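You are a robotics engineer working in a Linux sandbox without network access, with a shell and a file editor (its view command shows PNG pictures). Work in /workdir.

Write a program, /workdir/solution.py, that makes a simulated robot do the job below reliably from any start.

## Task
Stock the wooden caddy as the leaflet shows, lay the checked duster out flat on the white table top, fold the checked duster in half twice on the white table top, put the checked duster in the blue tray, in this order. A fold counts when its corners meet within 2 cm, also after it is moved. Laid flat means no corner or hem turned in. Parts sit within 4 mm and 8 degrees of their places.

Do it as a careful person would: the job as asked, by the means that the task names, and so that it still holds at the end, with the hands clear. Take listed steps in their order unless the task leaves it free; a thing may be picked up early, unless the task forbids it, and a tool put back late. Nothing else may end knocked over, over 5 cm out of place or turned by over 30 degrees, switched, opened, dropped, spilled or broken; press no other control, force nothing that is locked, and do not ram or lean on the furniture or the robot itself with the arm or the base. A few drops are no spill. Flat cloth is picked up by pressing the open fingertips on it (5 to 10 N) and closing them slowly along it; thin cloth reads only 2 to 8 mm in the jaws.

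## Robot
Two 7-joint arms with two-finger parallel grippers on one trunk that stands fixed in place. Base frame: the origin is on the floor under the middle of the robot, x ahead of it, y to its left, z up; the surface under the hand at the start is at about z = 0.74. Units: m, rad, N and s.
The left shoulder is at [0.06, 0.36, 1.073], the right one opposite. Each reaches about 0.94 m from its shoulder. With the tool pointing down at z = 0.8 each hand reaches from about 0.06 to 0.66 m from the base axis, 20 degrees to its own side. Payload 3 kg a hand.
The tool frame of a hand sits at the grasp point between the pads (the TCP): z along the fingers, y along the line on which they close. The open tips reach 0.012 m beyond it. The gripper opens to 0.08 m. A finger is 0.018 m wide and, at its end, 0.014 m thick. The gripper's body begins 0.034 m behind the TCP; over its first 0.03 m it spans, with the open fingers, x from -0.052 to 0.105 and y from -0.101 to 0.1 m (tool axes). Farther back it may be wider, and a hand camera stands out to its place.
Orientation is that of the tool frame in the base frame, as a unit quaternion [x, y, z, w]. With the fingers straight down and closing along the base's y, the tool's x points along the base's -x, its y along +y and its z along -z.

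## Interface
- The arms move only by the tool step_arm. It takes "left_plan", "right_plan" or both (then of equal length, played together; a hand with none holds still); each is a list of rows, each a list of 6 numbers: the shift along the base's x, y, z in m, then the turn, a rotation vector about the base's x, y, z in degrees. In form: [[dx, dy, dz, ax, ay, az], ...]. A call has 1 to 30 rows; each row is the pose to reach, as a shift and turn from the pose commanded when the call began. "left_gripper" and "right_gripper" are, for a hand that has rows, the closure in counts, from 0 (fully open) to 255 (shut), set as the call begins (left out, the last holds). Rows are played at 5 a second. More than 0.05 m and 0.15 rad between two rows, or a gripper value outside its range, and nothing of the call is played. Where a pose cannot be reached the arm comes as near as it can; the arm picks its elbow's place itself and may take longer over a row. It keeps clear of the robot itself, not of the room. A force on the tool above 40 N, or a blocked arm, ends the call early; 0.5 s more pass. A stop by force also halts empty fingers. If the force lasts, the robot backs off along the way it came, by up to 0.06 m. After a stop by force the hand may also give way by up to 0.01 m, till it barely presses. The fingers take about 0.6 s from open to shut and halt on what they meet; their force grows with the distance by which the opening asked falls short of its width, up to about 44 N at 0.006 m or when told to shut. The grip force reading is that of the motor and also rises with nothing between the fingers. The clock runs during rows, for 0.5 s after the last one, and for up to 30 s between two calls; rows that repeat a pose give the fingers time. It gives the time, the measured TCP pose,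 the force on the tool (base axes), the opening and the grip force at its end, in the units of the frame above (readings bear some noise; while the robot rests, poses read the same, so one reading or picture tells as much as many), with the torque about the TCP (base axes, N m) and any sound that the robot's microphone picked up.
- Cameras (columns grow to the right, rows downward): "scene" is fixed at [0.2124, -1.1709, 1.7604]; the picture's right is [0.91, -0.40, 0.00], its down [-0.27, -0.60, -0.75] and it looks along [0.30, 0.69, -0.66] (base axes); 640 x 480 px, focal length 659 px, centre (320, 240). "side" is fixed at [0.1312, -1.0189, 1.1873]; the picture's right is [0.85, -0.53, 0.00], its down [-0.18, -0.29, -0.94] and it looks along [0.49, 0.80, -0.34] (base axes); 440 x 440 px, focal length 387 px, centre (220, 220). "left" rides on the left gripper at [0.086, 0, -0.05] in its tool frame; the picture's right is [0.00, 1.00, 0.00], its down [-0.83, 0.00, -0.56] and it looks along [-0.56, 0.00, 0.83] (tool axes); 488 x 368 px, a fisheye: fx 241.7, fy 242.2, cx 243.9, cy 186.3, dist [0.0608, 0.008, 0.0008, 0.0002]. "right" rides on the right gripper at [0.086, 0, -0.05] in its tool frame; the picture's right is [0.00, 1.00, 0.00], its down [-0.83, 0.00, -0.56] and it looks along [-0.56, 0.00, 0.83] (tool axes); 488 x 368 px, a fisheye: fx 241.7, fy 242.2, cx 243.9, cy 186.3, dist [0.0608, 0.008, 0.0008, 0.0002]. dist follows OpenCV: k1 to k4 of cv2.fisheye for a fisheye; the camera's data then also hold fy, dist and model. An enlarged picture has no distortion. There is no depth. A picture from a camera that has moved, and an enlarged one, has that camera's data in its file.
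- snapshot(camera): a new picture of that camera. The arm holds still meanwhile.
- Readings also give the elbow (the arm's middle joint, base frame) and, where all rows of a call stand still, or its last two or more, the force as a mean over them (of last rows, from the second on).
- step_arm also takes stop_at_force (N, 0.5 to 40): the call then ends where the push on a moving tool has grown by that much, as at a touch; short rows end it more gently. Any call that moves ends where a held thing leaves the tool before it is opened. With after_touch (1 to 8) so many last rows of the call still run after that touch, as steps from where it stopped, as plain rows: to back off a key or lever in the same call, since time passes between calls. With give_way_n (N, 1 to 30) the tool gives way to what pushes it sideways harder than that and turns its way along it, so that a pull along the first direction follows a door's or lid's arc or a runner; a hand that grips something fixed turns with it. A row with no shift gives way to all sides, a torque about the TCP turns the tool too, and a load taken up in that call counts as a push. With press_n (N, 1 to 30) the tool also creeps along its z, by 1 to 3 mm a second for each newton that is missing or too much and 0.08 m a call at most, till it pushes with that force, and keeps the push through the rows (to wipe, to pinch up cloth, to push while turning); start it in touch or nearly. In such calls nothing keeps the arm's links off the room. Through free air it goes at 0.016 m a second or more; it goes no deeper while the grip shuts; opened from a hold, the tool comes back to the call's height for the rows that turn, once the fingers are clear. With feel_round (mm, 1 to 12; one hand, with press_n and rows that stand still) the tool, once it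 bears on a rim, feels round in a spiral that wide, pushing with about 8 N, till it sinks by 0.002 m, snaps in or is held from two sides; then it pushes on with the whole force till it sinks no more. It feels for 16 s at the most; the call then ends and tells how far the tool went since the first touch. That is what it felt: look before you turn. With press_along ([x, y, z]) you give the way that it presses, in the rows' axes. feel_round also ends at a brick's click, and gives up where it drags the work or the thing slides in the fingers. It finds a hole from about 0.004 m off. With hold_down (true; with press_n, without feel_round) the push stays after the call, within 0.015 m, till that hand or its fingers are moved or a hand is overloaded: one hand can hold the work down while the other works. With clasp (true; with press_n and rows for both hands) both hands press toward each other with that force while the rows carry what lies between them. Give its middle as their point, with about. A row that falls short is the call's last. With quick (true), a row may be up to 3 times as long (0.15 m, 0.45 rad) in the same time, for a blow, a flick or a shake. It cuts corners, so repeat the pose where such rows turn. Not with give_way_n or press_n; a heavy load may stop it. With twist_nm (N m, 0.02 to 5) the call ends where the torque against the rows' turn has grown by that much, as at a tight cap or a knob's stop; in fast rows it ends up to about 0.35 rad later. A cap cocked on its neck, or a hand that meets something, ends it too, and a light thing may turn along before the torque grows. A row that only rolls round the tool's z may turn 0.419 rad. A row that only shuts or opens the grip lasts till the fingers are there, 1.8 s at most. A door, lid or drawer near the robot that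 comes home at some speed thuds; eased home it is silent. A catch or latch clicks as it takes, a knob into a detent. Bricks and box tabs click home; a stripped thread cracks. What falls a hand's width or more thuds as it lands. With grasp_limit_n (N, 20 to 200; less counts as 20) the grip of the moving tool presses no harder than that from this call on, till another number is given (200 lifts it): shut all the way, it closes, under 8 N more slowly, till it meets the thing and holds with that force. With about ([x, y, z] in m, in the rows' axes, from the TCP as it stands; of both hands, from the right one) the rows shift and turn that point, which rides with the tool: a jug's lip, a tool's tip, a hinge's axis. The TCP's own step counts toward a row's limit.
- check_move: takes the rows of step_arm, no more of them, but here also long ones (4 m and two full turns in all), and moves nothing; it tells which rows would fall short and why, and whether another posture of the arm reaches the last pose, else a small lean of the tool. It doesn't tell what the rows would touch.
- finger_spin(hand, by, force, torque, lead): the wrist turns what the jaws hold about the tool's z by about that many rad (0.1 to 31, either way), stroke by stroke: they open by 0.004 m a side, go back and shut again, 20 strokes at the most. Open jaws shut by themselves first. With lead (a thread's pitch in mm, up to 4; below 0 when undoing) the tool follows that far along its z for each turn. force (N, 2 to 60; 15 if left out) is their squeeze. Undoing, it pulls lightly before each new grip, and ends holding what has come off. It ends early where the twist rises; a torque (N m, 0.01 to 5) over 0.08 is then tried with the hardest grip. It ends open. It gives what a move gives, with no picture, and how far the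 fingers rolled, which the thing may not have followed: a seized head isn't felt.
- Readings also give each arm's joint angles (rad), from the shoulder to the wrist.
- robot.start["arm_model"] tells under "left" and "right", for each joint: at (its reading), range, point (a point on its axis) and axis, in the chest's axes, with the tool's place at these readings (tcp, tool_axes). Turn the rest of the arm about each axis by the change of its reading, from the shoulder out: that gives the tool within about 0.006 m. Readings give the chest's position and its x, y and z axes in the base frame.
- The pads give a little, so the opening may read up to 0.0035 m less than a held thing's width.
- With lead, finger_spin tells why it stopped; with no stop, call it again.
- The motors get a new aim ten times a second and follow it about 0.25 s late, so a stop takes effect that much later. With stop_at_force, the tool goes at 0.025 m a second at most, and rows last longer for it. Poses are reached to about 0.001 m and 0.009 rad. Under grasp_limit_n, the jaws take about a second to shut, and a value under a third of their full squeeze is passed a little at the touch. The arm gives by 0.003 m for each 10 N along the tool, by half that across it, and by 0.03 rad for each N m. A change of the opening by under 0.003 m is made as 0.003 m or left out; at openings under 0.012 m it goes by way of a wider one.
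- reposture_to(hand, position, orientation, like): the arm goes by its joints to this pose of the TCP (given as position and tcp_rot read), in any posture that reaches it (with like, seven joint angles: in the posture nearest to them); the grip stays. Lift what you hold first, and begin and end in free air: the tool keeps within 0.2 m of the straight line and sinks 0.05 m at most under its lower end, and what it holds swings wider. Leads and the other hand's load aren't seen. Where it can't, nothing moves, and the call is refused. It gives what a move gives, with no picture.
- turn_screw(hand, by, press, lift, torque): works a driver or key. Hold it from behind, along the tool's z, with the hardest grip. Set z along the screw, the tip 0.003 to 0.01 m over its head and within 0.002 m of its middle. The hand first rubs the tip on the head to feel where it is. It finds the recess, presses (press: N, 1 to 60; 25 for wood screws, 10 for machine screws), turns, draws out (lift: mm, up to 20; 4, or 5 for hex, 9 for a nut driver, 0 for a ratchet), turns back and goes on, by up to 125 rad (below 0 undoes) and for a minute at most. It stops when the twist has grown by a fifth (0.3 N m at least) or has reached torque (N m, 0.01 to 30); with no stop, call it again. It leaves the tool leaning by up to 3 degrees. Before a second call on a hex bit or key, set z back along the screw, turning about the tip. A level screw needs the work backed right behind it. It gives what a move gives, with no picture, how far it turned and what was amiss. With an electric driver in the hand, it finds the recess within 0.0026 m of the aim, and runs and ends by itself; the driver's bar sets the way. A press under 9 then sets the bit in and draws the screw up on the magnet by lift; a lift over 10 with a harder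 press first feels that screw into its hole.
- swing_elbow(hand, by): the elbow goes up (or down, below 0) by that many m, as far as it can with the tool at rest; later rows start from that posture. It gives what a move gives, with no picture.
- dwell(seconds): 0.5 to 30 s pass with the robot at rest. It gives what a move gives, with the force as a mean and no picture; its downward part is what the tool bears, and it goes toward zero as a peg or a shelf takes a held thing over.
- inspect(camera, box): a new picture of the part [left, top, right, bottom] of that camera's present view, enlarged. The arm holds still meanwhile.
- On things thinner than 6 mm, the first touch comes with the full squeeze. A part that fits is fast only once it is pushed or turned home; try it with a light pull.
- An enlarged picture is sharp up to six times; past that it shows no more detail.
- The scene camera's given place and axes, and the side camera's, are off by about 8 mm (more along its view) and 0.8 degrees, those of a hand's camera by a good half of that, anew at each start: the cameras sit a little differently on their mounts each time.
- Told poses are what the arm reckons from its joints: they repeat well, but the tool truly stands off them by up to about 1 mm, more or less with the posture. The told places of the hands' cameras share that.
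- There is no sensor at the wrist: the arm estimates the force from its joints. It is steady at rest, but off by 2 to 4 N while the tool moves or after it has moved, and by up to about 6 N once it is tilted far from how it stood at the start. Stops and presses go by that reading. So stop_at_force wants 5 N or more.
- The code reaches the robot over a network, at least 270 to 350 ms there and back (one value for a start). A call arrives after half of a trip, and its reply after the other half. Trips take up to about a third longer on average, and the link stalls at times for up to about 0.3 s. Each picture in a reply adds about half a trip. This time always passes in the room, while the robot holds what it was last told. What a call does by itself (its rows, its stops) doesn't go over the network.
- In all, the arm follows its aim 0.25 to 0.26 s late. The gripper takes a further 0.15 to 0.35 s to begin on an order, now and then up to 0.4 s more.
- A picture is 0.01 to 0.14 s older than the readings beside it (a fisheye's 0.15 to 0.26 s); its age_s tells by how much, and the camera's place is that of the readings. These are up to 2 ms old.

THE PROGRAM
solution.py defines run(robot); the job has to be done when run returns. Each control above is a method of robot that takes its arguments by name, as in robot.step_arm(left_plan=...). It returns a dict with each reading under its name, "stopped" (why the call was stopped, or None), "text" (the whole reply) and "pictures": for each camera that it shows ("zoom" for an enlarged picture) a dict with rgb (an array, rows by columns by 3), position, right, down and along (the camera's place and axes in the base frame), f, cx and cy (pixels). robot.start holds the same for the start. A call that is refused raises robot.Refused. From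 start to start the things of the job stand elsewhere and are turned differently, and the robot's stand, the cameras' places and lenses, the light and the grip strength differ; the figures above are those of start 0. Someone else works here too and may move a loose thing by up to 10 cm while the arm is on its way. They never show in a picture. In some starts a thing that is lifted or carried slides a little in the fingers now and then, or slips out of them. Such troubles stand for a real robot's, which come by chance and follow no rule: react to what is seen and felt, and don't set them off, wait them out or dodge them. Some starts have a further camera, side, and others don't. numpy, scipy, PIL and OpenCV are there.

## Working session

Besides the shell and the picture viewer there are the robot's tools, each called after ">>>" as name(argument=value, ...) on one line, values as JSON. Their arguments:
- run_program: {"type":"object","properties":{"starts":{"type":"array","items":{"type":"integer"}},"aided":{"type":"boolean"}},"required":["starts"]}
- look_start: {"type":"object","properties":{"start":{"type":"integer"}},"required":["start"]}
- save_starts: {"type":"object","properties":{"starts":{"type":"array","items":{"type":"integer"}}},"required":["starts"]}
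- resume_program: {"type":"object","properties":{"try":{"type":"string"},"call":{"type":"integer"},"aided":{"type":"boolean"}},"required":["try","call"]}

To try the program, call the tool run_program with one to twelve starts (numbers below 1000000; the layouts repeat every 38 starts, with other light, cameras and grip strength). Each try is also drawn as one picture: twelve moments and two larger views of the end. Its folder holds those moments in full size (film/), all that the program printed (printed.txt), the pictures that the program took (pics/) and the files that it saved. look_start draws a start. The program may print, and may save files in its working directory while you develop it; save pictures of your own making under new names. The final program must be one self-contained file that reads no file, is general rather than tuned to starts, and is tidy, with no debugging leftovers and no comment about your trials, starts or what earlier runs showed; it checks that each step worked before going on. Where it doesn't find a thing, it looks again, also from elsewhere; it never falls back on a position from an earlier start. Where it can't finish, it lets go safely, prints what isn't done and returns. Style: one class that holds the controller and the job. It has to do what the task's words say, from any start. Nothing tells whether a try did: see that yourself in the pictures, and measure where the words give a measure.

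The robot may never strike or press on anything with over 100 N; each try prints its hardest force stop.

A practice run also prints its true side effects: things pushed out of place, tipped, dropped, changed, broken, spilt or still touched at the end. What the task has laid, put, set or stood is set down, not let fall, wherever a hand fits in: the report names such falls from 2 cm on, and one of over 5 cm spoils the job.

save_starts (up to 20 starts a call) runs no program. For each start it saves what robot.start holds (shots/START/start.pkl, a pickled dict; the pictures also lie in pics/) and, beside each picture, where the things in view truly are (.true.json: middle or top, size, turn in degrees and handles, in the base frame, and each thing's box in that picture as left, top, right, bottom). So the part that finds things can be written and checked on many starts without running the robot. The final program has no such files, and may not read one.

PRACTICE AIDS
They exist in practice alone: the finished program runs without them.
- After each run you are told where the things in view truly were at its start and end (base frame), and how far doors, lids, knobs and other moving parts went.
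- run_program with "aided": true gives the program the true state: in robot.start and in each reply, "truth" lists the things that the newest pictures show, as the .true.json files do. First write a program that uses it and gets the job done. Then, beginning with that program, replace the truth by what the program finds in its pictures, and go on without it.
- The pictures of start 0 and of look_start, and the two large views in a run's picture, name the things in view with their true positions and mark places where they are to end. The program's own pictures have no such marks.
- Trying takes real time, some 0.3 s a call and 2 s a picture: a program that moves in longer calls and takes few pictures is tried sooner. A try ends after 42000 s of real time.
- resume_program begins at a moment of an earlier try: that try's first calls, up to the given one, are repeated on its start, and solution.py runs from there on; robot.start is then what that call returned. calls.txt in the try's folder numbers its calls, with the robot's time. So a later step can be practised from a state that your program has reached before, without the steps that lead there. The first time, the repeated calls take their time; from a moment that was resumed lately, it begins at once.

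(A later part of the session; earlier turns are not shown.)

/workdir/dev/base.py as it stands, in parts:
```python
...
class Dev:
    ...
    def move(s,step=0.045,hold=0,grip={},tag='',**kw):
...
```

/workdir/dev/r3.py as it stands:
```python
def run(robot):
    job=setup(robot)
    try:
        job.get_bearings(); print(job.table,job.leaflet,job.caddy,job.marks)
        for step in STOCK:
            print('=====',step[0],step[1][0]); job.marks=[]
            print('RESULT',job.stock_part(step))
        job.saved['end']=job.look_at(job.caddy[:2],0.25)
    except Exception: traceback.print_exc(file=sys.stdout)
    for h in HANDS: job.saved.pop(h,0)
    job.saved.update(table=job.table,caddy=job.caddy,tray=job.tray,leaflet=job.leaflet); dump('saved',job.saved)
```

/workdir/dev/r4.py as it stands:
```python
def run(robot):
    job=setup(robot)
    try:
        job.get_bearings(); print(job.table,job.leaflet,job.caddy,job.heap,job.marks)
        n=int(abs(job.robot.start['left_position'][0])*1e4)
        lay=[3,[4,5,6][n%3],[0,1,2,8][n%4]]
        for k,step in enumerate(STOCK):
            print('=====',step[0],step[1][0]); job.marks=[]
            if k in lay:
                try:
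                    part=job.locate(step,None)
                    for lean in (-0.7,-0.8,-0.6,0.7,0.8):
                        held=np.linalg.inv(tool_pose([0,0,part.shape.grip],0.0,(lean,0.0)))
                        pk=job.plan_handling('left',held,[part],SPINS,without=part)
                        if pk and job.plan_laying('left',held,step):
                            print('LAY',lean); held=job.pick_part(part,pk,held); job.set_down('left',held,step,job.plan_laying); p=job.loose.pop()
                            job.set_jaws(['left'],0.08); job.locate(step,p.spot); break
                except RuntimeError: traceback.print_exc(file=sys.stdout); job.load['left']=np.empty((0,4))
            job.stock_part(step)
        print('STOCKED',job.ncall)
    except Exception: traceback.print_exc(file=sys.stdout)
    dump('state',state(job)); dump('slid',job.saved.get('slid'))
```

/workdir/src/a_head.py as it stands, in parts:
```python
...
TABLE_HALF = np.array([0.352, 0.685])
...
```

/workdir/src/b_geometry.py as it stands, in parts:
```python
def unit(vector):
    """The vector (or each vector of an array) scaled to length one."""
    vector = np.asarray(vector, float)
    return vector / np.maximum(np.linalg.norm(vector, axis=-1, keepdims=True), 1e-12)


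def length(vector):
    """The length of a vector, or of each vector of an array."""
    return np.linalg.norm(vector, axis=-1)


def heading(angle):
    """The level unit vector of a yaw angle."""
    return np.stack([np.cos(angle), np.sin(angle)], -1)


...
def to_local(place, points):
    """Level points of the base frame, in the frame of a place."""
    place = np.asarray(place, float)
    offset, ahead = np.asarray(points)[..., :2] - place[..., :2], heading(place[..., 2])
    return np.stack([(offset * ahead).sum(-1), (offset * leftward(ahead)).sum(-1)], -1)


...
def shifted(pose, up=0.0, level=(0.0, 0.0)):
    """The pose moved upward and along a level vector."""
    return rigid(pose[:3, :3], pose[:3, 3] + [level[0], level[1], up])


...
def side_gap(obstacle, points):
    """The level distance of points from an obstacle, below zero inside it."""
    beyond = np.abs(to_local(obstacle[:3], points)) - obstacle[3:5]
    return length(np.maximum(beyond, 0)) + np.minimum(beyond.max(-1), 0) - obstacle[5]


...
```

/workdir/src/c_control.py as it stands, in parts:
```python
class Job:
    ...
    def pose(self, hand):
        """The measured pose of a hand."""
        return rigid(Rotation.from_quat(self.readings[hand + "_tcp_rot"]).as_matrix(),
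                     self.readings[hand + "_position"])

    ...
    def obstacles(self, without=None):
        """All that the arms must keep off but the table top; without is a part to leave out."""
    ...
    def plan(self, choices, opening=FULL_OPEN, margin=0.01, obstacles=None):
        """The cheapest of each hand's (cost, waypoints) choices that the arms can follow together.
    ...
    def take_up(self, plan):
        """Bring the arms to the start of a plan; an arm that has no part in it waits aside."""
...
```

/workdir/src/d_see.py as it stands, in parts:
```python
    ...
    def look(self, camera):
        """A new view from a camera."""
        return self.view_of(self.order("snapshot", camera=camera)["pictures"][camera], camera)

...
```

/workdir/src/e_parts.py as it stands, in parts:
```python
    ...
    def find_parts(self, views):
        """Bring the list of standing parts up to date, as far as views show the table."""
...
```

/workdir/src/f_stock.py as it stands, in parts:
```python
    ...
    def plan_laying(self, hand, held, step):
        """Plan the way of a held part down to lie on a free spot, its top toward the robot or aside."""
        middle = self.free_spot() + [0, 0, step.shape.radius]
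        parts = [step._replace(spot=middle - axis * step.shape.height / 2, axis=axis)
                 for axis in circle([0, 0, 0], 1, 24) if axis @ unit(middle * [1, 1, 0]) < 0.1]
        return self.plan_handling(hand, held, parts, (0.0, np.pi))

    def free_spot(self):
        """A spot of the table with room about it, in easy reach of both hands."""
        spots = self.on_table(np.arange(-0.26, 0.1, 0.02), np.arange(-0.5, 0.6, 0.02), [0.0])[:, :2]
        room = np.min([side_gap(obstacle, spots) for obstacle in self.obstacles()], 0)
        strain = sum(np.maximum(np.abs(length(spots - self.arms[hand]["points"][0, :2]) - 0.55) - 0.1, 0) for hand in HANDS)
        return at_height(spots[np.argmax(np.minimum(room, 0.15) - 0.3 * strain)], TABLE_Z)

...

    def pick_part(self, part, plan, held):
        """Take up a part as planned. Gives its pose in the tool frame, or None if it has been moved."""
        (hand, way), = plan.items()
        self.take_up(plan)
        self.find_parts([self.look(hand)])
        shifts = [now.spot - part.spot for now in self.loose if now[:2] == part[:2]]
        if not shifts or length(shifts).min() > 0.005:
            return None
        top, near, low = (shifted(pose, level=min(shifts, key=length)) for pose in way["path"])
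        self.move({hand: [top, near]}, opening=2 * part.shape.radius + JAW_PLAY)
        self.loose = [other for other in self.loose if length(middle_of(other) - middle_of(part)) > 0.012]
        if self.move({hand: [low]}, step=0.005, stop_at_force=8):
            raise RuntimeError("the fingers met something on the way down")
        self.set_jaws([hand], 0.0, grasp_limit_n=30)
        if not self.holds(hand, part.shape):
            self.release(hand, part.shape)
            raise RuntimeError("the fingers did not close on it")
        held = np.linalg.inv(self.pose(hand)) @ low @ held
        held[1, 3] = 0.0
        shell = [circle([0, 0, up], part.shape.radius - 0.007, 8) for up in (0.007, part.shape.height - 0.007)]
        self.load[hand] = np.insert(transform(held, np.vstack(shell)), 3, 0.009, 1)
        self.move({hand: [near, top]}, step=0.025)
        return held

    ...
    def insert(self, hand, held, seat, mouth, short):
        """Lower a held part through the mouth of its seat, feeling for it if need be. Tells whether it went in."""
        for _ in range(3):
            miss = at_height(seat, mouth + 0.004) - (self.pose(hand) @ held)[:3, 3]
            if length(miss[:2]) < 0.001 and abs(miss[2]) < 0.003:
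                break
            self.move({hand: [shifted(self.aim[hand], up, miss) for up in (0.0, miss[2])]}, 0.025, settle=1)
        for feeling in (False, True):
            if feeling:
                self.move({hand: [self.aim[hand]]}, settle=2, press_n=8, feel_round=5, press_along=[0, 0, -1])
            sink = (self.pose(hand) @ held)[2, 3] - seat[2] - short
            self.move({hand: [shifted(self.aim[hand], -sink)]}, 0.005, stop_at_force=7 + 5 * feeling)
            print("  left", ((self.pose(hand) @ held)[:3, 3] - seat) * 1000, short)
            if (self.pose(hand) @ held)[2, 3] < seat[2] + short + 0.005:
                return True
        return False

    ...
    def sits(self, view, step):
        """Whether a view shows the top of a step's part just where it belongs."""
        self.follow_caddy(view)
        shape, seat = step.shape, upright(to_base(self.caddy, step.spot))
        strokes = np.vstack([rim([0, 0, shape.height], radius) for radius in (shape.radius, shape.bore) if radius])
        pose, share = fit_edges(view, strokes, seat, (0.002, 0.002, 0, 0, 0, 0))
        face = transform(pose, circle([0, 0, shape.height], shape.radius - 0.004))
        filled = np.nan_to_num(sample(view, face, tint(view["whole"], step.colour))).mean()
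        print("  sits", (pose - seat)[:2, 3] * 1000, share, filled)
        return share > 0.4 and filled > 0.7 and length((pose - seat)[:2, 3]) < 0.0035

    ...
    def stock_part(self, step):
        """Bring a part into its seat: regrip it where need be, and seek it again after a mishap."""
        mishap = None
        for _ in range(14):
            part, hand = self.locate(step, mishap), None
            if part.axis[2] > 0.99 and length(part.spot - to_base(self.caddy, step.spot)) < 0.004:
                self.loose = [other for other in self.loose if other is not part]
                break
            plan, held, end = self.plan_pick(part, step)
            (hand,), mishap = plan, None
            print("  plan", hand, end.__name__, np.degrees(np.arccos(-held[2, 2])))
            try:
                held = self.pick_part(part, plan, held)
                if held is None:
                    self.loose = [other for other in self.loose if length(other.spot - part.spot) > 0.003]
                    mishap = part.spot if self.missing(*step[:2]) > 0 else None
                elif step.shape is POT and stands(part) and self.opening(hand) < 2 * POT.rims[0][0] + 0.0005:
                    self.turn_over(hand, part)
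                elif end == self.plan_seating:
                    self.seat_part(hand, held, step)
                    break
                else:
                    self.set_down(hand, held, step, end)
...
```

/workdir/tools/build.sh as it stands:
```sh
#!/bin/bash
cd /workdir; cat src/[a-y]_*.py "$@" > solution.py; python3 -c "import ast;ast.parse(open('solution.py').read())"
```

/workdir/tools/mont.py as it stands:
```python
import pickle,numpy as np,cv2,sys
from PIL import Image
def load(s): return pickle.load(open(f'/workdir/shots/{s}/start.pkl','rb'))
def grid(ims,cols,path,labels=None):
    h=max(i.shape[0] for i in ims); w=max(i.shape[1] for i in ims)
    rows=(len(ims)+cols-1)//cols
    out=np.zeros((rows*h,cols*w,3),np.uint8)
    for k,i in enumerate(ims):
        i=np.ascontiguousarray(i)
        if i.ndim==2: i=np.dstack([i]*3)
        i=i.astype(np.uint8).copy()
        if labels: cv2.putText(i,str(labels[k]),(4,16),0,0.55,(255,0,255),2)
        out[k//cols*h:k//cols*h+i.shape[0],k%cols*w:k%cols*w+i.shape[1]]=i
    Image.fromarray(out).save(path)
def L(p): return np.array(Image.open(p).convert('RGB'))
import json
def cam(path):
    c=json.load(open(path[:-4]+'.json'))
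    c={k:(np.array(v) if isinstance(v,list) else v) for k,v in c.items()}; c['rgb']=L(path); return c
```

```bash
cd /workdir; python3 - <<'E'
p='src/f_stock.py'; s=open(p).read()
def rep(a,b):
    global s
    assert a in s,a
    s=s.replace(a,b)
rep('''        for feeling in (False, True):
            if feeling:
                self.move({hand: [self.aim[hand]]}, settle=2, press_n=8, feel_round=5, press_along=[0, 0, -1])
            sink = (self.pose(hand) @ held)[2, 3] - seat[2] - short
            self.move({hand: [shifted(self.aim[hand], -sink)]}, 0.005, stop_at_force=7 + 5 * feeling)
''','''        for again in (False, True):
            if again and (self.pose(hand) @ held)[2, 3] > mouth - 0.003:
                self.move({hand: [self.aim[hand]]}, settle=2, press_n=8, feel_round=4, press_along=[0, 0, -1])
            sink = (self.pose(hand) @ held)[2, 3] - seat[2] - short
            self.move({hand: [shifted(self.aim[hand], -sink)]}, 0.005, stop_at_force=7 + 7 * again)
''')
rep("return share > 0.4 and filled","return share > 0.28 and filled")
rep('''np.arange(-0.26, 0.1, 0.02), np.arange(-0.5, 0.6, 0.02), [0.0])[:, :2]
        room = np.min([side_gap(obstacle, spots) for obstacle in self.obstacles()], 0)
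''','''np.arange(-0.26, 0.1, 0.02), np.arange(-0.5, 0.6, 0.02), [0.0])[:, :2]
        inland = 0.7 * (TABLE_HALF - np.abs(to_local(self.table, spots))).min(1)
        room = np.min([inland, *(side_gap(obstacle, spots) for obstacle in self.obstacles())], 0)
''')
rep('''its top toward the robot or aside."""''','''end on to the table's edge."""''')
rep("if axis @ unit(middle * [1, 1, 0]) < 0.1]","if axis[:2] @ heading(self.table[2]) < -0.9]")
rep('''    def pick_part(self, part, plan, held):
        """Take up a part as planned. Gives its pose in the tool frame, or None if it has been moved."""
        (hand, way), = plan.items()
        self.take_up(plan)
        self.find_parts([self.look(hand)])
''','''    def pick_part(self, part, plan, held, sure=False):
        """Take up a part as planned. Gives its pose in the tool frame, or None if it seems to have been moved."""
        (hand, way), = plan.items()
        self.take_up(plan)
        if not sure:
            self.find_parts([self.look(hand)])
''')
rep("        mishap = None\n        for _ in range(14):","        mishap, doubted = None, np.zeros(3)\n        for _ in range(12):")
rep('''                held = self.pick_part(part, plan, held)
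                if held is None:
''','''                held = self.pick_part(part, plan, held, sure=length(part.spot - doubted) < 0.005)
                if held is None:
                    doubted = part.spot
''')
open(p,'w').write(s)
p='dev/r4.py'; s=open(p).read()
rep("job.pick_part(part,pk,held)","job.pick_part(part,pk,held,True)")
open(p,'w').write(s)
E
tools/build.sh dev/hook.py dev/r3.py; sed -i 's/^    for h in HANDS: job.saved.pop(h,0)/    dump("state",state(job)); dump("slid",job.saved.get("slid")); return/' dev/r3.py; tools/build.sh dev/hook.py dev/r3.py; cat dev/base.py dev/h.py dev/e11.py dev/e12.py
```

```text
import numpy as np, time, cv2, pickle
from scipy.spatial.transform import Rotation as Rot, Slerp
HANDS=('left','right')
DOWN=Rot.from_quat([0,1,0,0])
def ori(yaw=0,tilt=0,toward=0):
    """yaw: about z (deg); fingers lean by tilt (deg) so that the tips point toward heading `toward`"""
    a=np.radians(toward)
    return Rot.from_rotvec(np.radians(tilt)*np.array([np.sin(a),-np.cos(a),0]))*Rot.from_euler('z',yaw,degrees=True)*DOWN
class Dev:
    def __init__(s,robot):
        s.robot=robot; s.st=dict(robot.start); s.truth=robot.start.get('truth'); s.t0=time.time()
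        if 'left_position' not in s.st: s.take(robot.dwell(seconds=0.5))
    def take(s,r):
        s.st.update({k:v for k,v in r.items() if k!='pictures'})
        if r.get('truth'): s.truth=r['truth']
        return r
    def pos(s,h): return np.array(s.st[h+'_position'])
    def rot(s,h): return Rot.from_quat(s.st[h+'_tcp_rot'])
    def force(s,h): return np.array(s.st[h+'_contact_force'])
    def width(s,h): return s.st[h+'_gripper_width']
    def log(s,tag=''):
        print('%6.1f/%5.0f'%(s.st['t'],time.time()-s.t0),tag,*[f"{h[0]} p{np.round(s.pos(h),3).tolist()} f{s.st[h+'_contact_force']} w{s.st[h+'_gripper_width']}" for h in HANDS],s.st.get('stopped'))
    def move(s,step=0.045,hold=0,grip={},tag='',**kw):
        goals={h:kw.pop(h) for h in HANDS if h in kw}
        W={}
        for h,g in goals.items():
            if not isinstance(g,list): g=[g]
            w=[(s.pos(h),s.rot(h))]
            for p,R in g: w.append((w[-1][0] if p is None else np.array(p,float),w[-1][1] if R is None else R))
            W[h]=w
        m=len(next(iter(W.values())))
        P={h:[] for h in W}
        for k in range(1,m):
            n=max(int(max(np.linalg.norm(w[k][0]-w[k-1][0])/step,(w[k][1]*w[k-1][1].inv()).magnitude()/0.14))+1 for w in W.values())
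            for h,w in W.items():
                rv=(w[k][1]*w[k-1][1].inv()).as_rotvec()
                for i in range(1,n+1): P[h].append((w[k-1][0]+(w[k][0]-w[k-1][0])*i/n,Rot.from_rotvec(rv*i/n)*w[k-1][1]))
        for h in P: P[h]+=[P[h][-1]]*hold
        N=len(next(iter(P.values())))
        base={h:W[h][0] for h in W}
        for a in range(0,N,30):
            args={}
            for h in P:
                args[h+'_plan']=[[float(v) for v in list(p-base[h][0])+list((R*base[h][1].inv()).as_rotvec(degrees=True))] for p,R in P[h][a:a+30]]
                base[h]=P[h][min(a+29,N-1)]
                if h in grip: args[h+'_gripper']=int(grip[h])
            r=s.take(s.robot.step_arm(**args,**kw))
            note(r)
            if r['stopped']: break
        s.log(tag)
        return r
    def still(s,hands,n=3,grip=None,tag='',**kw):
        args={}
        for h in hands:
            args[h+'_plan']=[[0]*6]*n
            if grip is not None: args[h+'_gripper']=int(grip)
        r=s.take(s.robot.step_arm(**args,**kw)); s.log(tag); return r
    def snap(s,c):
        return s.take(s.robot.snapshot(camera=c))['pictures'][c]
    def zoom(s,c,box):
        return s.take(s.robot.inspect(camera=c,box=[int(b) for b in box]))['pictures']['zoom']
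    def thing(s,name):
        return [t for t in s.truth if t['name']==name][0]
    def duster(s,cam='scene'):
        s.snap(cam); d=s.thing('checked duster'); print('   duster',d['own_corners'],d['top_z'],d['lies_open']); return np.array(d['own_corners'])
    def pinch(s,h,xy,yaw,open_mm=40,press=7,z0=0.80,tilt=0,toward=0):
        R=reach(h,(xy[0],xy[1],0.8),yaw,tilt,toward)[1]; g=int(255*(1-open_mm/80))
        s.move(**{h:[((xy[0],xy[1],max(z0,0.80)),R),((xy[0],xy[1],0.757),R)]},grip={h:g},tag='down')
        s.still([h],4,press_n=press,tag='press')
        s.still([h],1,255,press_n=press,tag='shut')
def wrap(a,lo): return (a-lo)%180+lo
SH={'left':np.array([.06,.36,1.073]),'right':np.array([.06,-.36,1.073])}
def reach(h,p,yaw,tilt=0,toward=0):
    p=np.array(p,float); d=p-SH[h]; az=np.degrees(np.arctan2(d[1],d[0]))
    for t in range(0,80,3):
        R=ori(0,t,az)*DOWN.inv()*ori(yaw,tilt,toward); z=R.apply([0,0,1]); hub=d-0.207*z
        r=hub-z*(hub@z); r/=np.linalg.norm(r)
        if np.linalg.norm(hub-0.088*r)<0.70: break
    return (p,R)
def note(r):
    ex=[l for l in r['text'].split('\n') if 'reach' in l or 'short' in l]
    if ex: print('   !!',ex)
import sys
def quiet():
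    sys.stdout=open('log.txt','w',buffering=1)
def bis(C,k):
    D=C[k]; a=(C[k-1]-D)[:2]; b=(C[(k+1)%4]-D)[:2]; u=-(a/np.linalg.norm(a)+b/np.linalg.norm(b)); return u/np.linalg.norm(u)
def pinch2(s,P,op=48,press=7):
    g=int(255*(1-op/80)); H=list(P)
    s.move(**{h:[((P[h][0][0],P[h][0][1],0.83),P[h][1]),((P[h][0][0],P[h][0][1],0.757),P[h][1])] for h in H},grip={h:g for h in H},tag='down')
    s.still(H,3,press_n=press,tag='press'); s.still(H,1,255,press_n=press,tag='shut')
def both(s,*ps,**kw): return s.move(left=[p['left'] for p in ps],right=[p['right'] for p in ps],**kw)
def overview(s,x=0.62,y=0.0):
    s.move(left=[((0.5,0.35,1.05),ori())],right=[((x,y,1.05),ori())]); C=s.duster(); s.snap('right'); return C
def spread(C): return max(np.linalg.norm(a-b) for a in C for b in C)
def rep(s,h,p,R,like):
    t=s.st['t']; r=s.take(s.robot.reposture_to(hand=h,position=[float(v) for v in p],orientation=[float(v) for v in R.as_quat()],like=[float(v) for v in like]))
    print('rep',h,round(s.st['t']-t,1),s.st[h+'_joint angles'],s.st[h+'_position'],r['stopped'])
def run(robot):
    quiet(); s=Dev(robot); s.take(robot.dwell(seconds=0.5))
    C=s.duster()
    e=(C[3]+C[2]-C[0]-C[1])[:2]; e/=np.linalg.norm(e); n=np.array([e[1],-e[0]]); a=np.degrees(np.arctan2(n[1],n[0]))
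    s.move(right=((0.65,-0.2,1.0),None))
    P={'left':((C[3,:2]+C[2,:2])/2-0.02*e,ori(a-90)),'right':((C[0,:2]+C[1,:2])/2+0.005*n+0.02*e,ori(a+90))}
    def at(d,z,k=0,sh=0): return {h:((*(P[h][0]+d*n+sh*e+k*e*(1 if h=='left' else -1)),z),P[h][1]) for h in P}
    pinch2(s,P); s.zoom('left',[84,48,404,368])
    both(s,at(0,0.92),step=0.03,hold=1); s.duster(); s.snap('side')
    both(s,at(-0.02,0.87),at(-0.09,0.80),at(-0.16,0.762),step=0.02,tag='lay')
    s.duster(); s.zoom('left',[84,48,404,368])
    s.still(HANDS,1,130); s.zoom('left',[84,48,404,368])
    both(s,at(-0.18,0.87))
    C=overview(s,0.6)
    e=(C[3]+C[2]-C[0]-C[1])[:2]; e/=np.linalg.norm(e); n=np.array([e[1],-e[0]]); a=np.degrees(np.arctan2(n[1],n[0]))
    P={'right':(C[:,:2].mean(0)-0.065*n,ori(a))}
    pinch2(s,P,op=55); s.zoom('right',[84,48,404,368])
    s.move(**at(0,0.98),step=0.03,hold=1); s.duster(); s.snap('side')
    s.move(right=[at(0,z,0,sh)['right'] for z,sh in ((0.92,0.02),(0.81,0.12),(0.765,0.2))],left=[((0.45,0.45,1.05),None)]*3,step=0.02)
    s.duster(); s.zoom('right',[84,48,404,368]); s.still(['right'],1,130)
    s.move(right=[at(0,0.87,0,0.22)['right'],at(0,0.92,0,0.1)['right']]); s.duster(); s.snap('right')
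def run(robot):
    quiet(); s=Dev(robot); s.take(robot.dwell(seconds=0.5))
    print(s.st['left_joint angles'],s.st['right_joint angles'])
    rep(s,'left',(0.55,0.25,0.95),ori(-80),[-0.2,0.1,0,2.2,0,0.9,1.2]); rep(s,'right',(0.65,-0.2,0.95),ori(80),[0.2,0.3,0,2.0,0,0.9,-1.2])
    C=s.duster()
    e=(C[3]+C[2]-C[0]-C[1])[:2]; e/=np.linalg.norm(e); n=np.array([e[1],-e[0]]); a=np.degrees(np.arctan2(n[1],n[0]))
    P={'left':((C[3,:2]+C[2,:2])/2-0.015*e,ori(a-90)),'right':((C[0,:2]+C[1,:2])/2+0.011*n+0.015*e,ori(a+90))}
    def at(d,z,k=0,sh=0): return {h:((*(P[h][0]+d*n+sh*e+k*e*(1 if h=='left' else -1)),z),P[h][1]) for h in P}
    pinch2(s,P)
    both(s,at(0,0.92),at(0.08,0.93),step=0.03,hold=1); s.duster(); s.snap('side')
    both(s,at(0.08,0.895),at(-0.01,0.86),at(-0.09,0.80),at(-0.16,0.762),step=0.02,tag='lay')
    s.duster()
    s.still(HANDS,1,130)
    both(s,at(-0.18,0.87))
    rep(s,'left',(0.5,0.4,1.0),ori(0),[0,-0.2,0,2.4,0,0.9,0]); rep(s,'right',(0.6,0,0.98),ori(0),[0.6,0.3,0,2.0,0,0.9,0.6])
    C=s.duster(); s.snap('right')
    e=(C[3]+C[2]-C[0]-C[1])[:2]; e/=np.linalg.norm(e); n=np.array([e[1],-e[0]]); a=np.degrees(np.arctan2(n[1],n[0]))
    P={'right':(C[:,:2].mean(0)-0.07*n,ori(a))}
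    pinch2(s,P,op=55,press=10); s.zoom('right',[84,48,404,368])
    s.move(**at(0,0.98),step=0.03,hold=1); s.duster(); s.snap('side')
    R=ori(90)
    s.move(right=[((0.75,0,0.98),R)],hold=2);s.duster(); s.snap('side')
    s.move(right=[((0.75,0,0.955),R),((0.65,0,0.90),R),((0.54,0,0.81),R),((0.47,0,0.765),R)],step=0.02)
    s.duster(); s.zoom('right',[84,48,404,368]); s.still(['right'],1,130)
    s.move(right=[((0.45,0,0.85),R),((0.6,0,0.88),ori(0))]); C=s.duster(); s.snap('right'); print('spread',spread(C))
```

>>> run_program(starts=[0,3,6,12,18,33], aided=true)

```text
start 0: the program ran to its end; ended at 408 s after 224 calls; force stops 0; side effects: none; picture: runs/023_start0/film.png
truly, at the start (base frame, m): wooden caddy middle [0.66, 0.216, 0.78], turned -86.0 degrees; white sleeving spool middle [0.523, 0.24, 0.762], turned -17.0 degrees; red sleeving spool middle [0.424, 0.304, 0.762], turned -158.0 degrees; yellow sleeving spool middle [0.492, 0.041, 0.762], turned -63.0 degrees; green sleeving spool middle [0.713, 0.41, 0.762], turned 6.0 degrees; blue terminal pot middle [0.446, 0.237, 0.764], turned -117.0 degrees; red terminal pot middle [0.526, 0.165, 0.764], turned -179.0 degrees; yellow terminal pot middle [0.65, 0.507, 0.764], turned 78.0 degrees; amber tape roll middle [0.53, 0.38, 0.749], turned -110.0 degrees; amber tape roll middle [0.468, 0.496, 0.749], turned 65.0 degrees; amber tape roll middle [0.574, 0.499, 0.749], turned 162.0 degrees; checked duster middle [0.627, -0.164, 0.765], its own corners [[0.549, -0.064, 0.743], [0.617, -0.151, 0.741], [0.72, -0.239, 0.741], [0.623, -0.098, 0.775]], 17% lying open; white table top top [0.723, -0.097, 0.74], turned -88.0 degrees; tray top [0.619, -0.489, 0.744], turned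 -104.0 degrees; blue tray middle [0.619, -0.489, 0.757], turned -104.0 degrees; caddy leaflet middle [0.916, 0.292, 0.873], turned -89.0 degrees
truly, at the end (base frame, m): wooden caddy middle [0.664, 0.212, 0.78], turned -89.0 degrees; white sleeving spool middle [0.699, 0.304, 0.78], turned -11.0 degrees; red sleeving spool middle [0.699, 0.243, 0.78], turned -161.0 degrees; yellow sleeving spool middle [0.7, 0.181, 0.78], turned -67.0 degrees; green sleeving spool middle [0.7, 0.12, 0.78], turned -27.0 degrees; blue terminal pot middle [0.636, 0.306, 0.77], turned -95.0 degrees; red terminal pot middle [0.636, 0.248, 0.77], turned 171.0 degrees; yellow terminal pot middle [0.636, 0.193, 0.77], turned -13.0 degrees; amber tape roll middle [0.634, 0.123, 0.767], turned -139.0 degrees; amber tape roll middle [0.634, 0.124, 0.786], turned 20.0 degrees; amber tape roll middle [0.635, 0.124, 0.805], turned 122.0 degrees; checked duster middle [0.627, -0.164, 0.765], its own corners [[0.549, -0.064, 0.743], [0.617, -0.151, 0.741], [0.72, -0.239, 0.741], [0.623, -0.098, 0.775]], 17% lying open; white table top top [0.723, -0.097, 0.74], turned -88.0 degrees; tray top [0.619, -0.489, 0.744], turned -104.0 degrees; caddy leaflet middle [0.916, 0.292, 0.873], turned -89.0 degrees; blue tray middle [0.619, -0.489, 0.757], turned -104.0 degrees

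start 3: the program ran to its end; ended at 317 s after 180 calls; force stops 0; side effects: none; picture: runs/023_start3/film.png
truly, at the start (base frame, m): wooden caddy middle [0.77, 0.295, 0.78], turned -77.0 degrees; white sleeving spool middle [0.597, 0.316, 0.762], turned 39.0 degrees; red sleeving spool middle [0.595, 0.246, 0.762], turned -169.0 degrees; yellow sleeving spool middle [0.52, 0.25, 0.762], turned -145.0 degrees; green sleeving spool middle [0.514, 0.089, 0.762], turned 141.0 degrees; blue terminal pot middle [0.473, 0.459, 0.764], turned -149.0 degrees; red terminal pot middle [0.566, 0.536, 0.764], turned -137.0 degrees; yellow terminal pot middle [0.776, 0.52, 0.764], turned -85.0 degrees; amber tape roll middle [0.511, 0.367, 0.749], turned 25.0 degrees; amber tape roll middle [0.706, 0.097, 0.749], turned -170.0 degrees; amber tape roll middle [0.599, 0.428, 0.749], turned -87.0 degrees; checked duster middle [0.78, -0.117, 0.768], its own corners [[0.665, -0.076, 0.752], [0.767, -0.114, 0.741], [0.893, -0.146, 0.741], [0.738, -0.144, 0.782]], 15% lying open; white table top top [0.8, -0.071, 0.74], turned -86.0 degrees; tray top [0.686, -0.467, 0.744], turned -56.0 degrees; blue tray middle [0.686, -0.467, 0.757], turned -56.0 degrees
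truly, at the end (base frame, m): wooden caddy middle [0.773, 0.295, 0.78], turned -77.0 degrees; white sleeving spool middle [0.787, 0.394, 0.78], turned 48.0 degrees; red sleeving spool middle [0.8, 0.333, 0.78], turned -158.0 degrees; yellow sleeving spool middle [0.815, 0.273, 0.78], turned -75.0 degrees; green sleeving spool middle [0.828, 0.213, 0.78], turned 161.0 degrees; blue terminal pot middle [0.725, 0.379, 0.77], turned -159.0 degrees; red terminal pot middle [0.738, 0.325, 0.77], turned 113.0 degrees; yellow terminal pot middle [0.75, 0.271, 0.77], turned -125.0 degrees; amber tape roll middle [0.763, 0.203, 0.786], turned 15.0 degrees; amber tape roll middle [0.763, 0.201, 0.767], turned -160.0 degrees; amber tape roll middle [0.763, 0.203, 0.805], turned -107.0 degrees; checked duster middle [0.78, -0.117, 0.768], its own corners [[0.665, -0.076, 0.752], [0.767, -0.114, 0.741], [0.893, -0.146, 0.741], [0.738, -0.144, 0.782]], 15% lying open; white table top top [0.8, -0.071, 0.74], turned -86.0 degrees; tray top [0.686, -0.467, 0.744], turned -56.0 degrees; caddy leaflet middle [0.979, 0.343, 0.873], turned -85.0 degrees

start 6: the program ran to its end; ended at 432 s after 236 calls; force stops 0; side effects: none; picture: runs/023_start6/film.png
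truly, at the start (base frame, m): wooden caddy middle [0.797, 0.242, 0.78], turned -114.0 degrees; white sleeving spool middle [0.643, 0.431, 0.762], turned 37.0 degrees; red sleeving spool middle [0.745, 0.463, 0.762], turned 94.0 degrees; yellow sleeving spool middle [0.65, 0.328, 0.762], turned 153.0 degrees; green sleeving spool middle [0.518, 0.115, 0.762], turned -50.0 degrees; blue terminal pot middle [0.597, 0.028, 0.764], turned -111.0 degrees; red terminal pot middle [0.58, 0.345, 0.764], turned 80.0 degrees; yellow terminal pot middle [0.594, 0.519, 0.764], turned 92.0 degrees; amber tape roll middle [0.663, 0.513, 0.749], turned -104.0 degrees; amber tape roll middle [0.523, 0.451, 0.749], turned 89.0 degrees; amber tape roll middle [0.869, 0.447, 0.749], turned -120.0 degrees; checked duster middle [0.609, -0.221, 0.764], its own corners [[0.525, -0.134, 0.748], [0.611, -0.207, 0.741], [0.711, -0.264, 0.741], [0.538, -0.256, 0.741]], 19% lying open; white table top top [0.724, -0.159, 0.74], turned -101.0 degrees; tray top [0.527, -0.472, 0.744], turned -91.0 degrees; blue tray middle [0.527, -0.472, 0.757], turned -91.0 degrees
truly, at the end (base frame, m): wooden caddy middle [0.8, 0.24, 0.78], turned -114.0 degrees; white sleeving spool middle [0.87, 0.309, 0.78], turned 5.0 degrees; red sleeving spool middle [0.845, 0.253, 0.78], turned 115.0 degrees; yellow sleeving spool middle [0.819, 0.197, 0.78], turned 82.0 degrees; green sleeving spool middle [0.794, 0.142, 0.78], turned -59.0 degrees; blue terminal pot middle [0.813, 0.337, 0.77], turned -60.0 degrees; red terminal pot middle [0.789, 0.285, 0.77], turned -20.0 degrees; yellow terminal pot middle [0.766, 0.234, 0.77], turned -28.0 degrees; amber tape roll middle [0.736, 0.172, 0.786], turned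 -146.0 degrees; amber tape roll middle [0.736, 0.174, 0.767], turned -21.0 degrees; amber tape roll middle [0.735, 0.173, 0.805], turned -141.0 degrees; checked duster middle [0.609, -0.221, 0.764], its own corners [[0.525, -0.134, 0.748], [0.611, -0.207, 0.741], [0.711, -0.264, 0.741], [0.538, -0.256, 0.741]], 19% lying open; white table top top [0.724, -0.159, 0.74], turned -101.0 degrees; tray top [0.527, -0.472, 0.744], turned -91.0 degrees; caddy leaflet middle [1.036, 0.227, 0.873], turned -103.0 degrees; blue tray middle [0.527, -0.472, 0.757], turned -91.0 degrees

start 12: the program ran to its end; ended at 364 s after 196 calls; force stops 0; side effects: none; picture: runs/023_start12/film.png
truly, at the start (base frame, m): wooden caddy middle [0.767, 0.23, 0.78], turned -104.0 degrees; white sleeving spool middle [0.499, 0.384, 0.762], turned -33.0 degrees; red sleeving spool middle [0.717, 0.442, 0.762], turned 6.0 degrees; yellow sleeving spool middle [0.477, 0.208, 0.762], turned 16.0 degrees; green sleeving spool middle [0.616, 0.497, 0.762], turned -114.0 degrees; blue terminal pot middle [0.562, 0.027, 0.764], turned -33.0 degrees; red terminal pot middle [0.526, 0.455, 0.764], turned 131.0 degrees; yellow terminal pot middle [0.619, 0.402, 0.764], turned 2.0 degrees; amber tape roll middle [0.746, 0.535, 0.749], turned 144.0 degrees; amber tape roll middle [0.574, 0.16, 0.749], turned -85.0 degrees; amber tape roll middle [0.842, 0.466, 0.749], turned -166.0 degrees; checked duster middle [0.664, -0.113, 0.77], its own corners [[0.561, -0.05, 0.755], [0.65, -0.121, 0.741], [0.772, -0.17, 0.741], [0.61, -0.109, 0.789]], 18% lying open; white table top top [0.724, -0.112, 0.74], turned -98.0 degrees; tray top [0.536, -0.368, 0.744], turned -91.0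 degrees; blue tray middle [0.536, -0.368, 0.757], turned -91.0 degrees
truly, at the end (base frame, m): wooden caddy middle [0.768, 0.229, 0.78], turned -105.0 degrees; white sleeving spool middle [0.826, 0.31, 0.78], turned -43.0 degrees; red sleeving spool middle [0.81, 0.252, 0.78], turned -14.0 degrees; yellow sleeving spool middle [0.795, 0.191, 0.78], turned -14.0 degrees; green sleeving spool middle [0.778, 0.131, 0.78], turned -134.0 degrees; blue terminal pot middle [0.764, 0.326, 0.77], turned -63.0 degrees; red terminal pot middle [0.75, 0.272, 0.77], turned 50.0 degrees; yellow terminal pot middle [0.735, 0.218, 0.77], turned -68.0 degrees; amber tape roll middle [0.716, 0.153, 0.805], turned 104.0 degrees; amber tape roll middle [0.715, 0.153, 0.767], turned -85.0 degrees; amber tape roll middle [0.715, 0.154, 0.786], turned 175.0 degrees; checked duster middle [0.664, -0.113, 0.77], its own corners [[0.561, -0.05, 0.755], [0.65, -0.121, 0.741], [0.772, -0.17, 0.741], [0.61, -0.109, 0.789]], 18% lying open; white table top top [0.724, -0.112, 0.74], turned -98.0 degrees; tray top [0.536, -0.368, 0.744], turned -91.0 degrees; caddy leaflet middle [0.996, 0.241, 0.873], turned -96.0 degrees; blue tray middle [0.536, -0.368, 0.757], turned -91.0 degrees

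start 18: the program ran to its end; ended at 384 s after 230 calls; force stops 0; side effects: none; picture: runs/023_start18/film.png
truly, at the start (base frame, m): wooden caddy middle [0.582, 0.304, 0.78], turned 89.0 degrees; white sleeving spool middle [0.368, 0.628, 0.762], turned -47.0 degrees; red sleeving spool middle [0.334, 0.444, 0.762], turned -61.0 degrees; yellow sleeving spool middle [0.372, 0.305, 0.762], turned -100.0 degrees; green sleeving spool middle [0.465, 0.138, 0.762], turned -118.0 degrees; blue terminal pot middle [0.375, 0.108, 0.764], turned 85.0 degrees; red terminal pot middle [0.437, 0.559, 0.764], turned 45.0 degrees; yellow terminal pot middle [0.535, 0.51, 0.764], turned -145.0 degrees; amber tape roll middle [0.338, 0.54, 0.749], turned -116.0 degrees; amber tape roll middle [0.446, 0.431, 0.749], turned 103.0 degrees; amber tape roll middle [0.562, 0.613, 0.749], turned -94.0 degrees; checked duster middle [0.598, 0.062, 0.766], its own corners [[0.503, 0.1, 0.747], [0.591, 0.065, 0.741], [0.72, 0.07, 0.741], [0.574, -0.033, 0.742]], 19% lying open; white table top top [0.669, 0.032, 0.74], turned -86.0 degrees; tray top [0.629, -0.36, 0.744], turned -100.0 degrees; caddy leaflet middle [0.829, 0.429, 0.873], turned -92.0 degrees
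truly, at the end (base frame, m): wooden caddy middle [0.582, 0.303, 0.78], turned 89.0 degrees; white sleeving spool middle [0.545, 0.211, 0.78], turned -77.0 degrees; red sleeving spool middle [0.545, 0.273, 0.78], turned -22.0 degrees; yellow sleeving spool middle [0.548, 0.335, 0.78], turned -70.0 degrees; green sleeving spool middle [0.549, 0.396, 0.78], turned -78.0 degrees; blue terminal pot middle [0.609, 0.209, 0.77], turned 115.0 degrees; red terminal pot middle [0.61, 0.265, 0.77], turned 5.0 degrees; yellow terminal pot middle [0.611, 0.321, 0.77], turned 66.0 degrees; amber tape roll middle [0.616, 0.39, 0.786], turned -173.0 degrees; amber tape roll middle [0.615, 0.39, 0.767], turned 108.0 degrees; amber tape roll middle [0.616, 0.391, 0.805], turned -124.0 degrees; checked duster middle [0.598, 0.062, 0.766], its own corners [[0.503, 0.1, 0.747], [0.591, 0.065, 0.741], [0.72, 0.07, 0.741], [0.574, -0.033, 0.742]], 19% lying open; white table top top [0.669, 0.032, 0.74], turned -86.0 degrees; tray top [0.629, -0.36, 0.744], turned -100.0 degrees; caddy leaflet middle [0.829, 0.429, 0.873], turned -92.0 degrees

start 33: the program ran to its end; ended at 350 s after 199 calls; force stops 0; side effects: none; picture: runs/023_start33/film.png
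truly, at the start (base frame, m): wooden caddy middle [0.8, 0.222, 0.78], turned -91.0 degrees; white sleeving spool middle [0.544, 0.383, 0.762], turned 92.0 degrees; red sleeving spool middle [0.648, 0.508, 0.762], turned -36.0 degrees; yellow sleeving spool middle [0.569, 0.168, 0.762], turned 69.0 degrees; green sleeving spool middle [0.684, 0.183, 0.762], turned 86.0 degrees; blue terminal pot middle [0.651, 0.024, 0.764], turned 128.0 degrees; red terminal pot middle [0.525, 0.557, 0.764], turned 35.0 degrees; yellow terminal pot middle [0.825, 0.428, 0.764], turned -33.0 degrees; amber tape roll middle [0.641, 0.397, 0.749], turned -88.0 degrees; amber tape roll middle [0.644, 0.28, 0.749], turned 179.0 degrees; amber tape roll middle [0.752, 0.436, 0.749], turned -89.0 degrees; checked duster middle [0.768, -0.082, 0.769], its own corners [[0.643, -0.056, 0.743], [0.755, -0.091, 0.741], [0.876, -0.093, 0.741], [0.726, -0.157, 0.742]], 17% lying open; white table top top [0.829, -0.072, 0.74], turned -90.0 degrees; tray top [0.704, -0.358, 0.744], turned -84.0 degrees; blue tray middle [0.704, -0.358, 0.757], turned -84.0 degrees
truly, at the end (base frame, m): wooden caddy middle [0.801, 0.221, 0.78], turned -92.0 degrees; white sleeving spool middle [0.84, 0.313, 0.78], turned 81.0 degrees; red sleeving spool middle [0.838, 0.251, 0.78], turned -64.0 degrees; yellow sleeving spool middle [0.836, 0.189, 0.78], turned 39.0 degrees; green sleeving spool middle [0.834, 0.128, 0.78], turned 67.0 degrees; blue terminal pot middle [0.776, 0.314, 0.77], turned 158.0 degrees; red terminal pot middle [0.775, 0.259, 0.77], turned -105.0 degrees; yellow terminal pot middle [0.773, 0.203, 0.77], turned -153.0 degrees; amber tape roll middle [0.768, 0.134, 0.786], turned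 -98.0 degrees; amber tape roll middle [0.767, 0.133, 0.767], turned 168.0 degrees; amber tape roll middle [0.767, 0.135, 0.805], turned -109.0 degrees; checked duster middle [0.768, -0.082, 0.769], its own corners [[0.643, -0.056, 0.743], [0.755, -0.091, 0.741], [0.876, -0.093, 0.741], [0.726, -0.157, 0.742]], 17% lying open; white table top top [0.829, -0.072, 0.74], turned -90.0 degrees; tray top [0.704, -0.358, 0.744], turned -84.0 degrees; caddy leaflet middle [1.023, 0.363, 0.873], turned -91.0 degrees
```

```bash
cd /workdir; grep -h 'Trouble\|SLID\|Traceback\|Error' runs/023_start*/log.txt | cut -c1-140; ls runs; ls runs/014_start34/pics runs/016_start34/pics runs/013_start34/pics| tr '\n' ' '; cat tools/show.py
```

```text
Trouble with the yellow spool: the fingers did not close on it
Trouble with the blue pot: stopped in row 4 (left hand): the held thing left the tool; the commanded pose is now the measured one
Trouble with the amber tape roll: the fingers did not close on it
Trouble with the amber tape roll: stopped in row 5 (left hand): the held thing left the tool; the commanded pose is now the measured one
Trouble with the red spool: the fingers did not close on it
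Trouble with the white spool: the fingers did not close on it
Trouble with the red pot: it does not sit in its place
Trouble with the blue pot: it does not sit in its place
003_start0
004_start0
005_start20
005_start5
006_start1
006_start14
006_start21
006_start4
006_start7
006_start8
007_start35
007_start9
008_start13
009_start13
009_start2
009_start21
009_start34
010_start34
011_start34
012_start34
013_start34
014_start34
015_start34
016_start34
017_start0
017_start10
017_start18
017_start27
017_start35
017_start9
018_start0
018_start149
018_start18
019_start0
019_start18
019_start6
020_start0
020_start1
020_start2
020_start3
020_start4
020_start5
020_start6
020_start7
020_start8
020_start9
021_start1
021_start2
021_start7
021_start8
022_start1
022_start2
022_start7
022_start8
023_start0
023_start12
023_start18
023_start3
023_start33
023_start6
runs/013_start34/pics: 058_right.json 058_right.png 060_scene.json 060_scene.png 068_scene.json 068_scene.png 069_side.json 069_side.png 072_scene.json 072_scene.png 073_side.json 073_side.png 078_scene.json 078_scene.png 079_right.json 079_right.png  runs/014_start34/pics: 081_right.json 081_right.png 083_scene.json 083_scene.png 089_scene.json 089_scene.png 092_scene.json 092_scene.png 093_right.json 093_right.png 100_zoom.json 100_zoom.png 102_scene.json 102_scene.png 103_zoom.json 103_zoom.png 104_side.json 104_side.png 106_zoom.json 106_zoom.png 107_scene.json 107_scene.png 109_zoom.json 109_zoom.png 111_scene.json 111_scene.png 112_right.json 112_right.png  runs/016_start34/pics: 097_right.json 097_right.png 102_scene.json 102_scene.png 108_scene.json 108_scene.png 109_side.json 109_side.png 111_scene.json 111_scene.png 117_scene.json 117_scene.png 118_right.json 118_right.png 122_zoom.json 122_zoom.png 125_scene.json 125_scene.png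 126_side.json 126_side.png 128_scene.json 128_scene.png 129_side.json 129_side.png 131_scene.json 131_scene.png 132_zoom.json 132_zoom.png 135_scene.json 135_scene.png 136_right.json 136_right.png import sys,glob,os; sys.path.insert(0,'/workdir/tools')
from mont import *
# usage: show.py out cols scale files...
out,cols,sc=sys.argv[1],int(sys.argv[2]),float(sys.argv[3])
fs=sys.argv[4:]
ims=[L(f) for f in fs]
ims=[i[::-1,::-1] if ('left' in os.path.basename(f) or 'right' in os.path.basename(f)) else i for i,f in zip(ims,fs)]
if sc!=1: ims=[cv2.resize(i,None,fx=sc,fy=sc,interpolation=cv2.INTER_AREA if sc<1 else cv2.INTER_CUBIC) for i in ims]
grid(ims,cols,f'/workdir/view/{out}.png',[os.path.basename(f)[:-4] for f in fs])
```

```bash
cd /workdir; ls runs/010_start34/pics/*right.png runs/011_start34/pics/*right.png runs/012_start34/pics/*right.png; python3 tools/show.py a 3 1 runs/010_start34/pics/*right.png runs/011_start34/pics/*right.png runs/012_start34/pics/*right.png runs/013_start34/pics/*right.png runs/016_start34/pics/118_right.png; grep -B1 'does not sit' runs/023_start*/log.txt | cut -c1-150; grep -B9 'did not close' runs/023_start{0,6}/log.txt | cut -c16-170 | head -n 42
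```

```text
runs/012_start34/pics/057_right.png
runs/023_start6/log.txt-  sits [-1.138  0.175] 0.475 0.60817385
runs/023_start6/log.txt:Trouble with the red pot: it does not sit in its place
--
runs/023_start6/log.txt-  sits [ 0.9239 -4.9996] 0.625 1.0
runs/023_start6/log.txt:Trouble with the blue pot: it does not sit in its place
/log.txt-#56 100.5/97 repo  l n0 p[0.4915, 0.0416, 0.8731] f[0.8, -1.3, 0.0] w0.0544 dq 0.02 
/log.txt-#57 100.5/97 snap left  
/log.txt-  MOVED yellow sleeving spool [0.492, 0.041, 0.762] [0.528, 0.006, 0.762] -63.0 -63.0 tilt 0
/log.txt-#58 102.8/99 step  l n3 p[0.4908, 0.041, 0.8036] f[-0.4, -0.2, -0.1] w0.0544  
/log.txt-  MOVED yellow sleeving spool [0.528, 0.006, 0.762] [0.546, -0.011, 0.762] -63.0 -63.0 tilt 0
/log.txt-#59 105.0/100 step  l n7 p[0.4916, 0.0407, 0.7729] f[0.0, -0.2, 0.1] w0.0544  stop_at_force 
/log.txt-#60 107.6/101 step  l n1 p[0.4915, 0.0407, 0.7731] f[0.1, -0.3, 0.1] w0.0  
/log.txt-#61 109.3/102 step  l n1 p[0.4915, 0.0407, 0.7731] f[0.1, -0.3, 0.1] w0.055  
/log.txt-#62 110.9/103 step  l n4 p[0.4907, 0.0414, 0.88] f[0.0, -1.4, -0.4] w0.055  
/log.txt:Trouble with the yellow spool: the fingers did not close on it

/log.txt-#81 149.2/134 repo  l n0 p[0.6425, 0.4298, 0.8734] f[-0.3, 0.1, -0.8] w0.055 dq 0.03 
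/log.txt-#82 149.2/135 snap left  
/log.txt-  MOVED white sleeving spool [0.643, 0.431, 0.762] [0.664, 0.373, 0.762] 37.0 35.0 tilt 0
/log.txt-#83 151.5/137 step  l n3 p[0.6429, 0.43, 0.8033] f[-0.5, 0.9, 0.8] w0.055  
/log.txt-  MOVED white sleeving spool [0.664, 0.373, 0.762] [0.675, 0.346, 0.762] 35.0 34.0 tilt 0
/log.txt-#84 153.7/138 step  l n7 p[0.6431, 0.4293, 0.7729] f[-0.9, -0.1, 1.0] w0.055  stop_at_force 
/log.txt-#85 155.7/139 step  l n1 p[0.643, 0.4297, 0.773] f[-0.6, 0.0, 0.2] w0.0  
/log.txt-#86 157.3/140 step  l n1 p[0.643, 0.4297, 0.773] f[-0.6, 0.0, 0.0] w0.055  
/log.txt-#87 158.8/140 step  l n4 p[0.6422, 0.4298, 0.8797] f[0.1, 0.6, 0.3] w0.055  
/log.txt:Trouble with the white spool: the fingers did not close on itls: cannot access 'runs/010_start34/pics/*right.png': No such file or directory
ls: cannot access 'runs/011_start34/pics/*right.png': No such file or directory
Traceback (most recent call last):
  File "/workdir/tools/show.py", line 6, in <module>
    ims=[L(f) for f in fs]
         ~^^^
  File "/workdir/tools/mont.py", line 15, in L
    def L(p): return np.array(Image.open(p).convert('RGB'))
                              ~~~~~~~~~~^^^
FileNotFoundError: [Errno 2] No such file or directory: 'runs/010_start34/pics/*right.png'
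```

View /workdir/view/a.png

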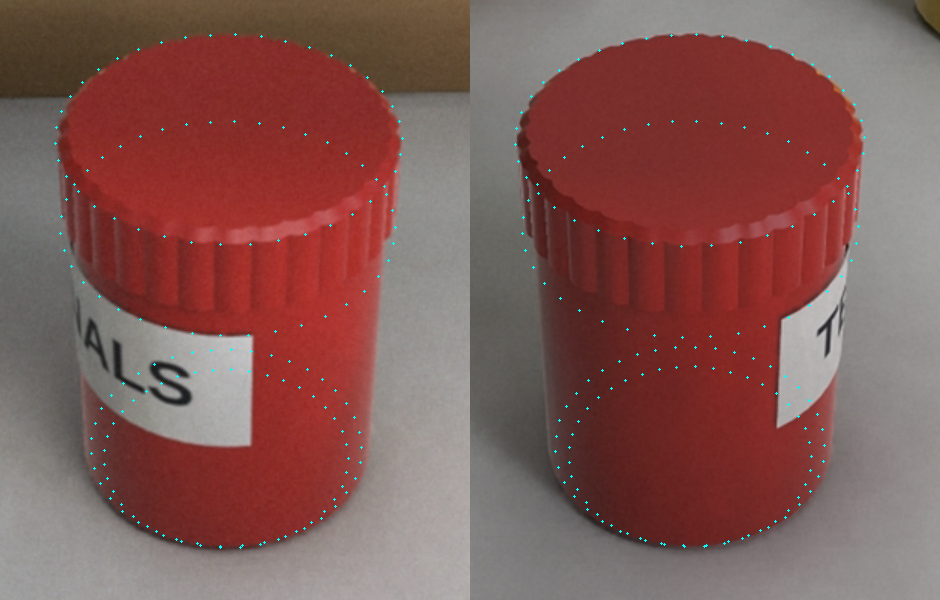

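```bash
cd /workdir; ls runs/009*/pics/*right.png; python3 tools/show.py a 3 1 $(ls runs/009_start34/pics/*right.png | tail -n 3) runs/012_start34/pics/*right.png runs/013_start34/pics/079_right.png runs/016_start34/pics/118_right.png
```

```text
ls: cannot access 'runs/009*/pics/*right.png': No such file or directory
ls: cannot access 'runs/009_start34/pics/*right.png': No such file or directory
```

View /workdir/view/a.png

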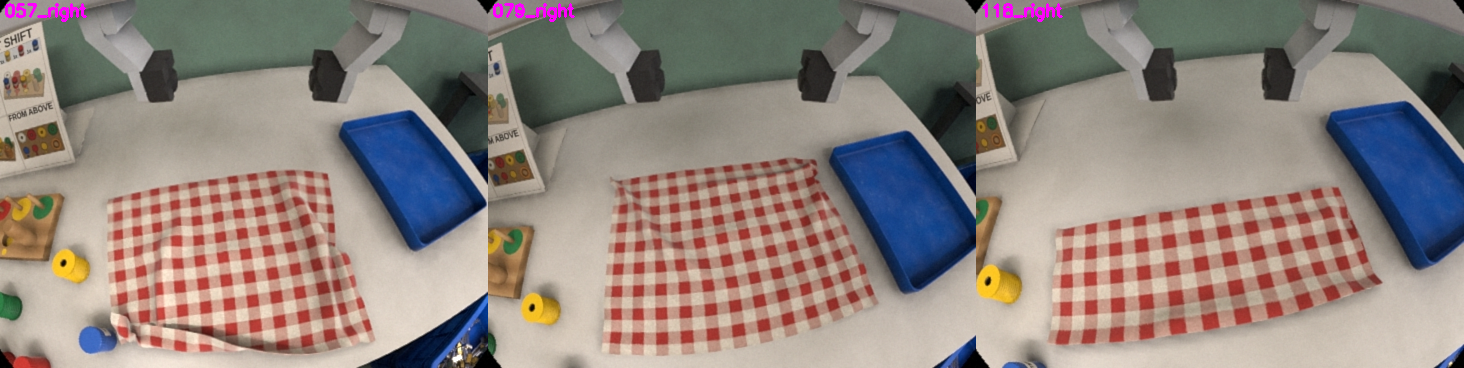

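```bash
cd /workdir; python3 - <<'E'
import sys; sys.path.insert(0,'tools')
from mont import *
P='runs/016_start34/pics/'
ims=[cv2.resize(L(P+f+'.png')[100:330,120:350],(440,440),interpolation=cv2.INTER_CUBIC) for f in ('109_side','126_side','129_side')]+[cv2.resize(L(P+f+'.png')[::-1,::-1],(440,440)) for f in ('122_zoom','132_zoom')]+[cv2.resize(L(P+'136_right.png')[::-1,::-1][:,60:428],(440,440))]
grid(ims,3,'view/a.png')
E
```

```text
(no output)
```

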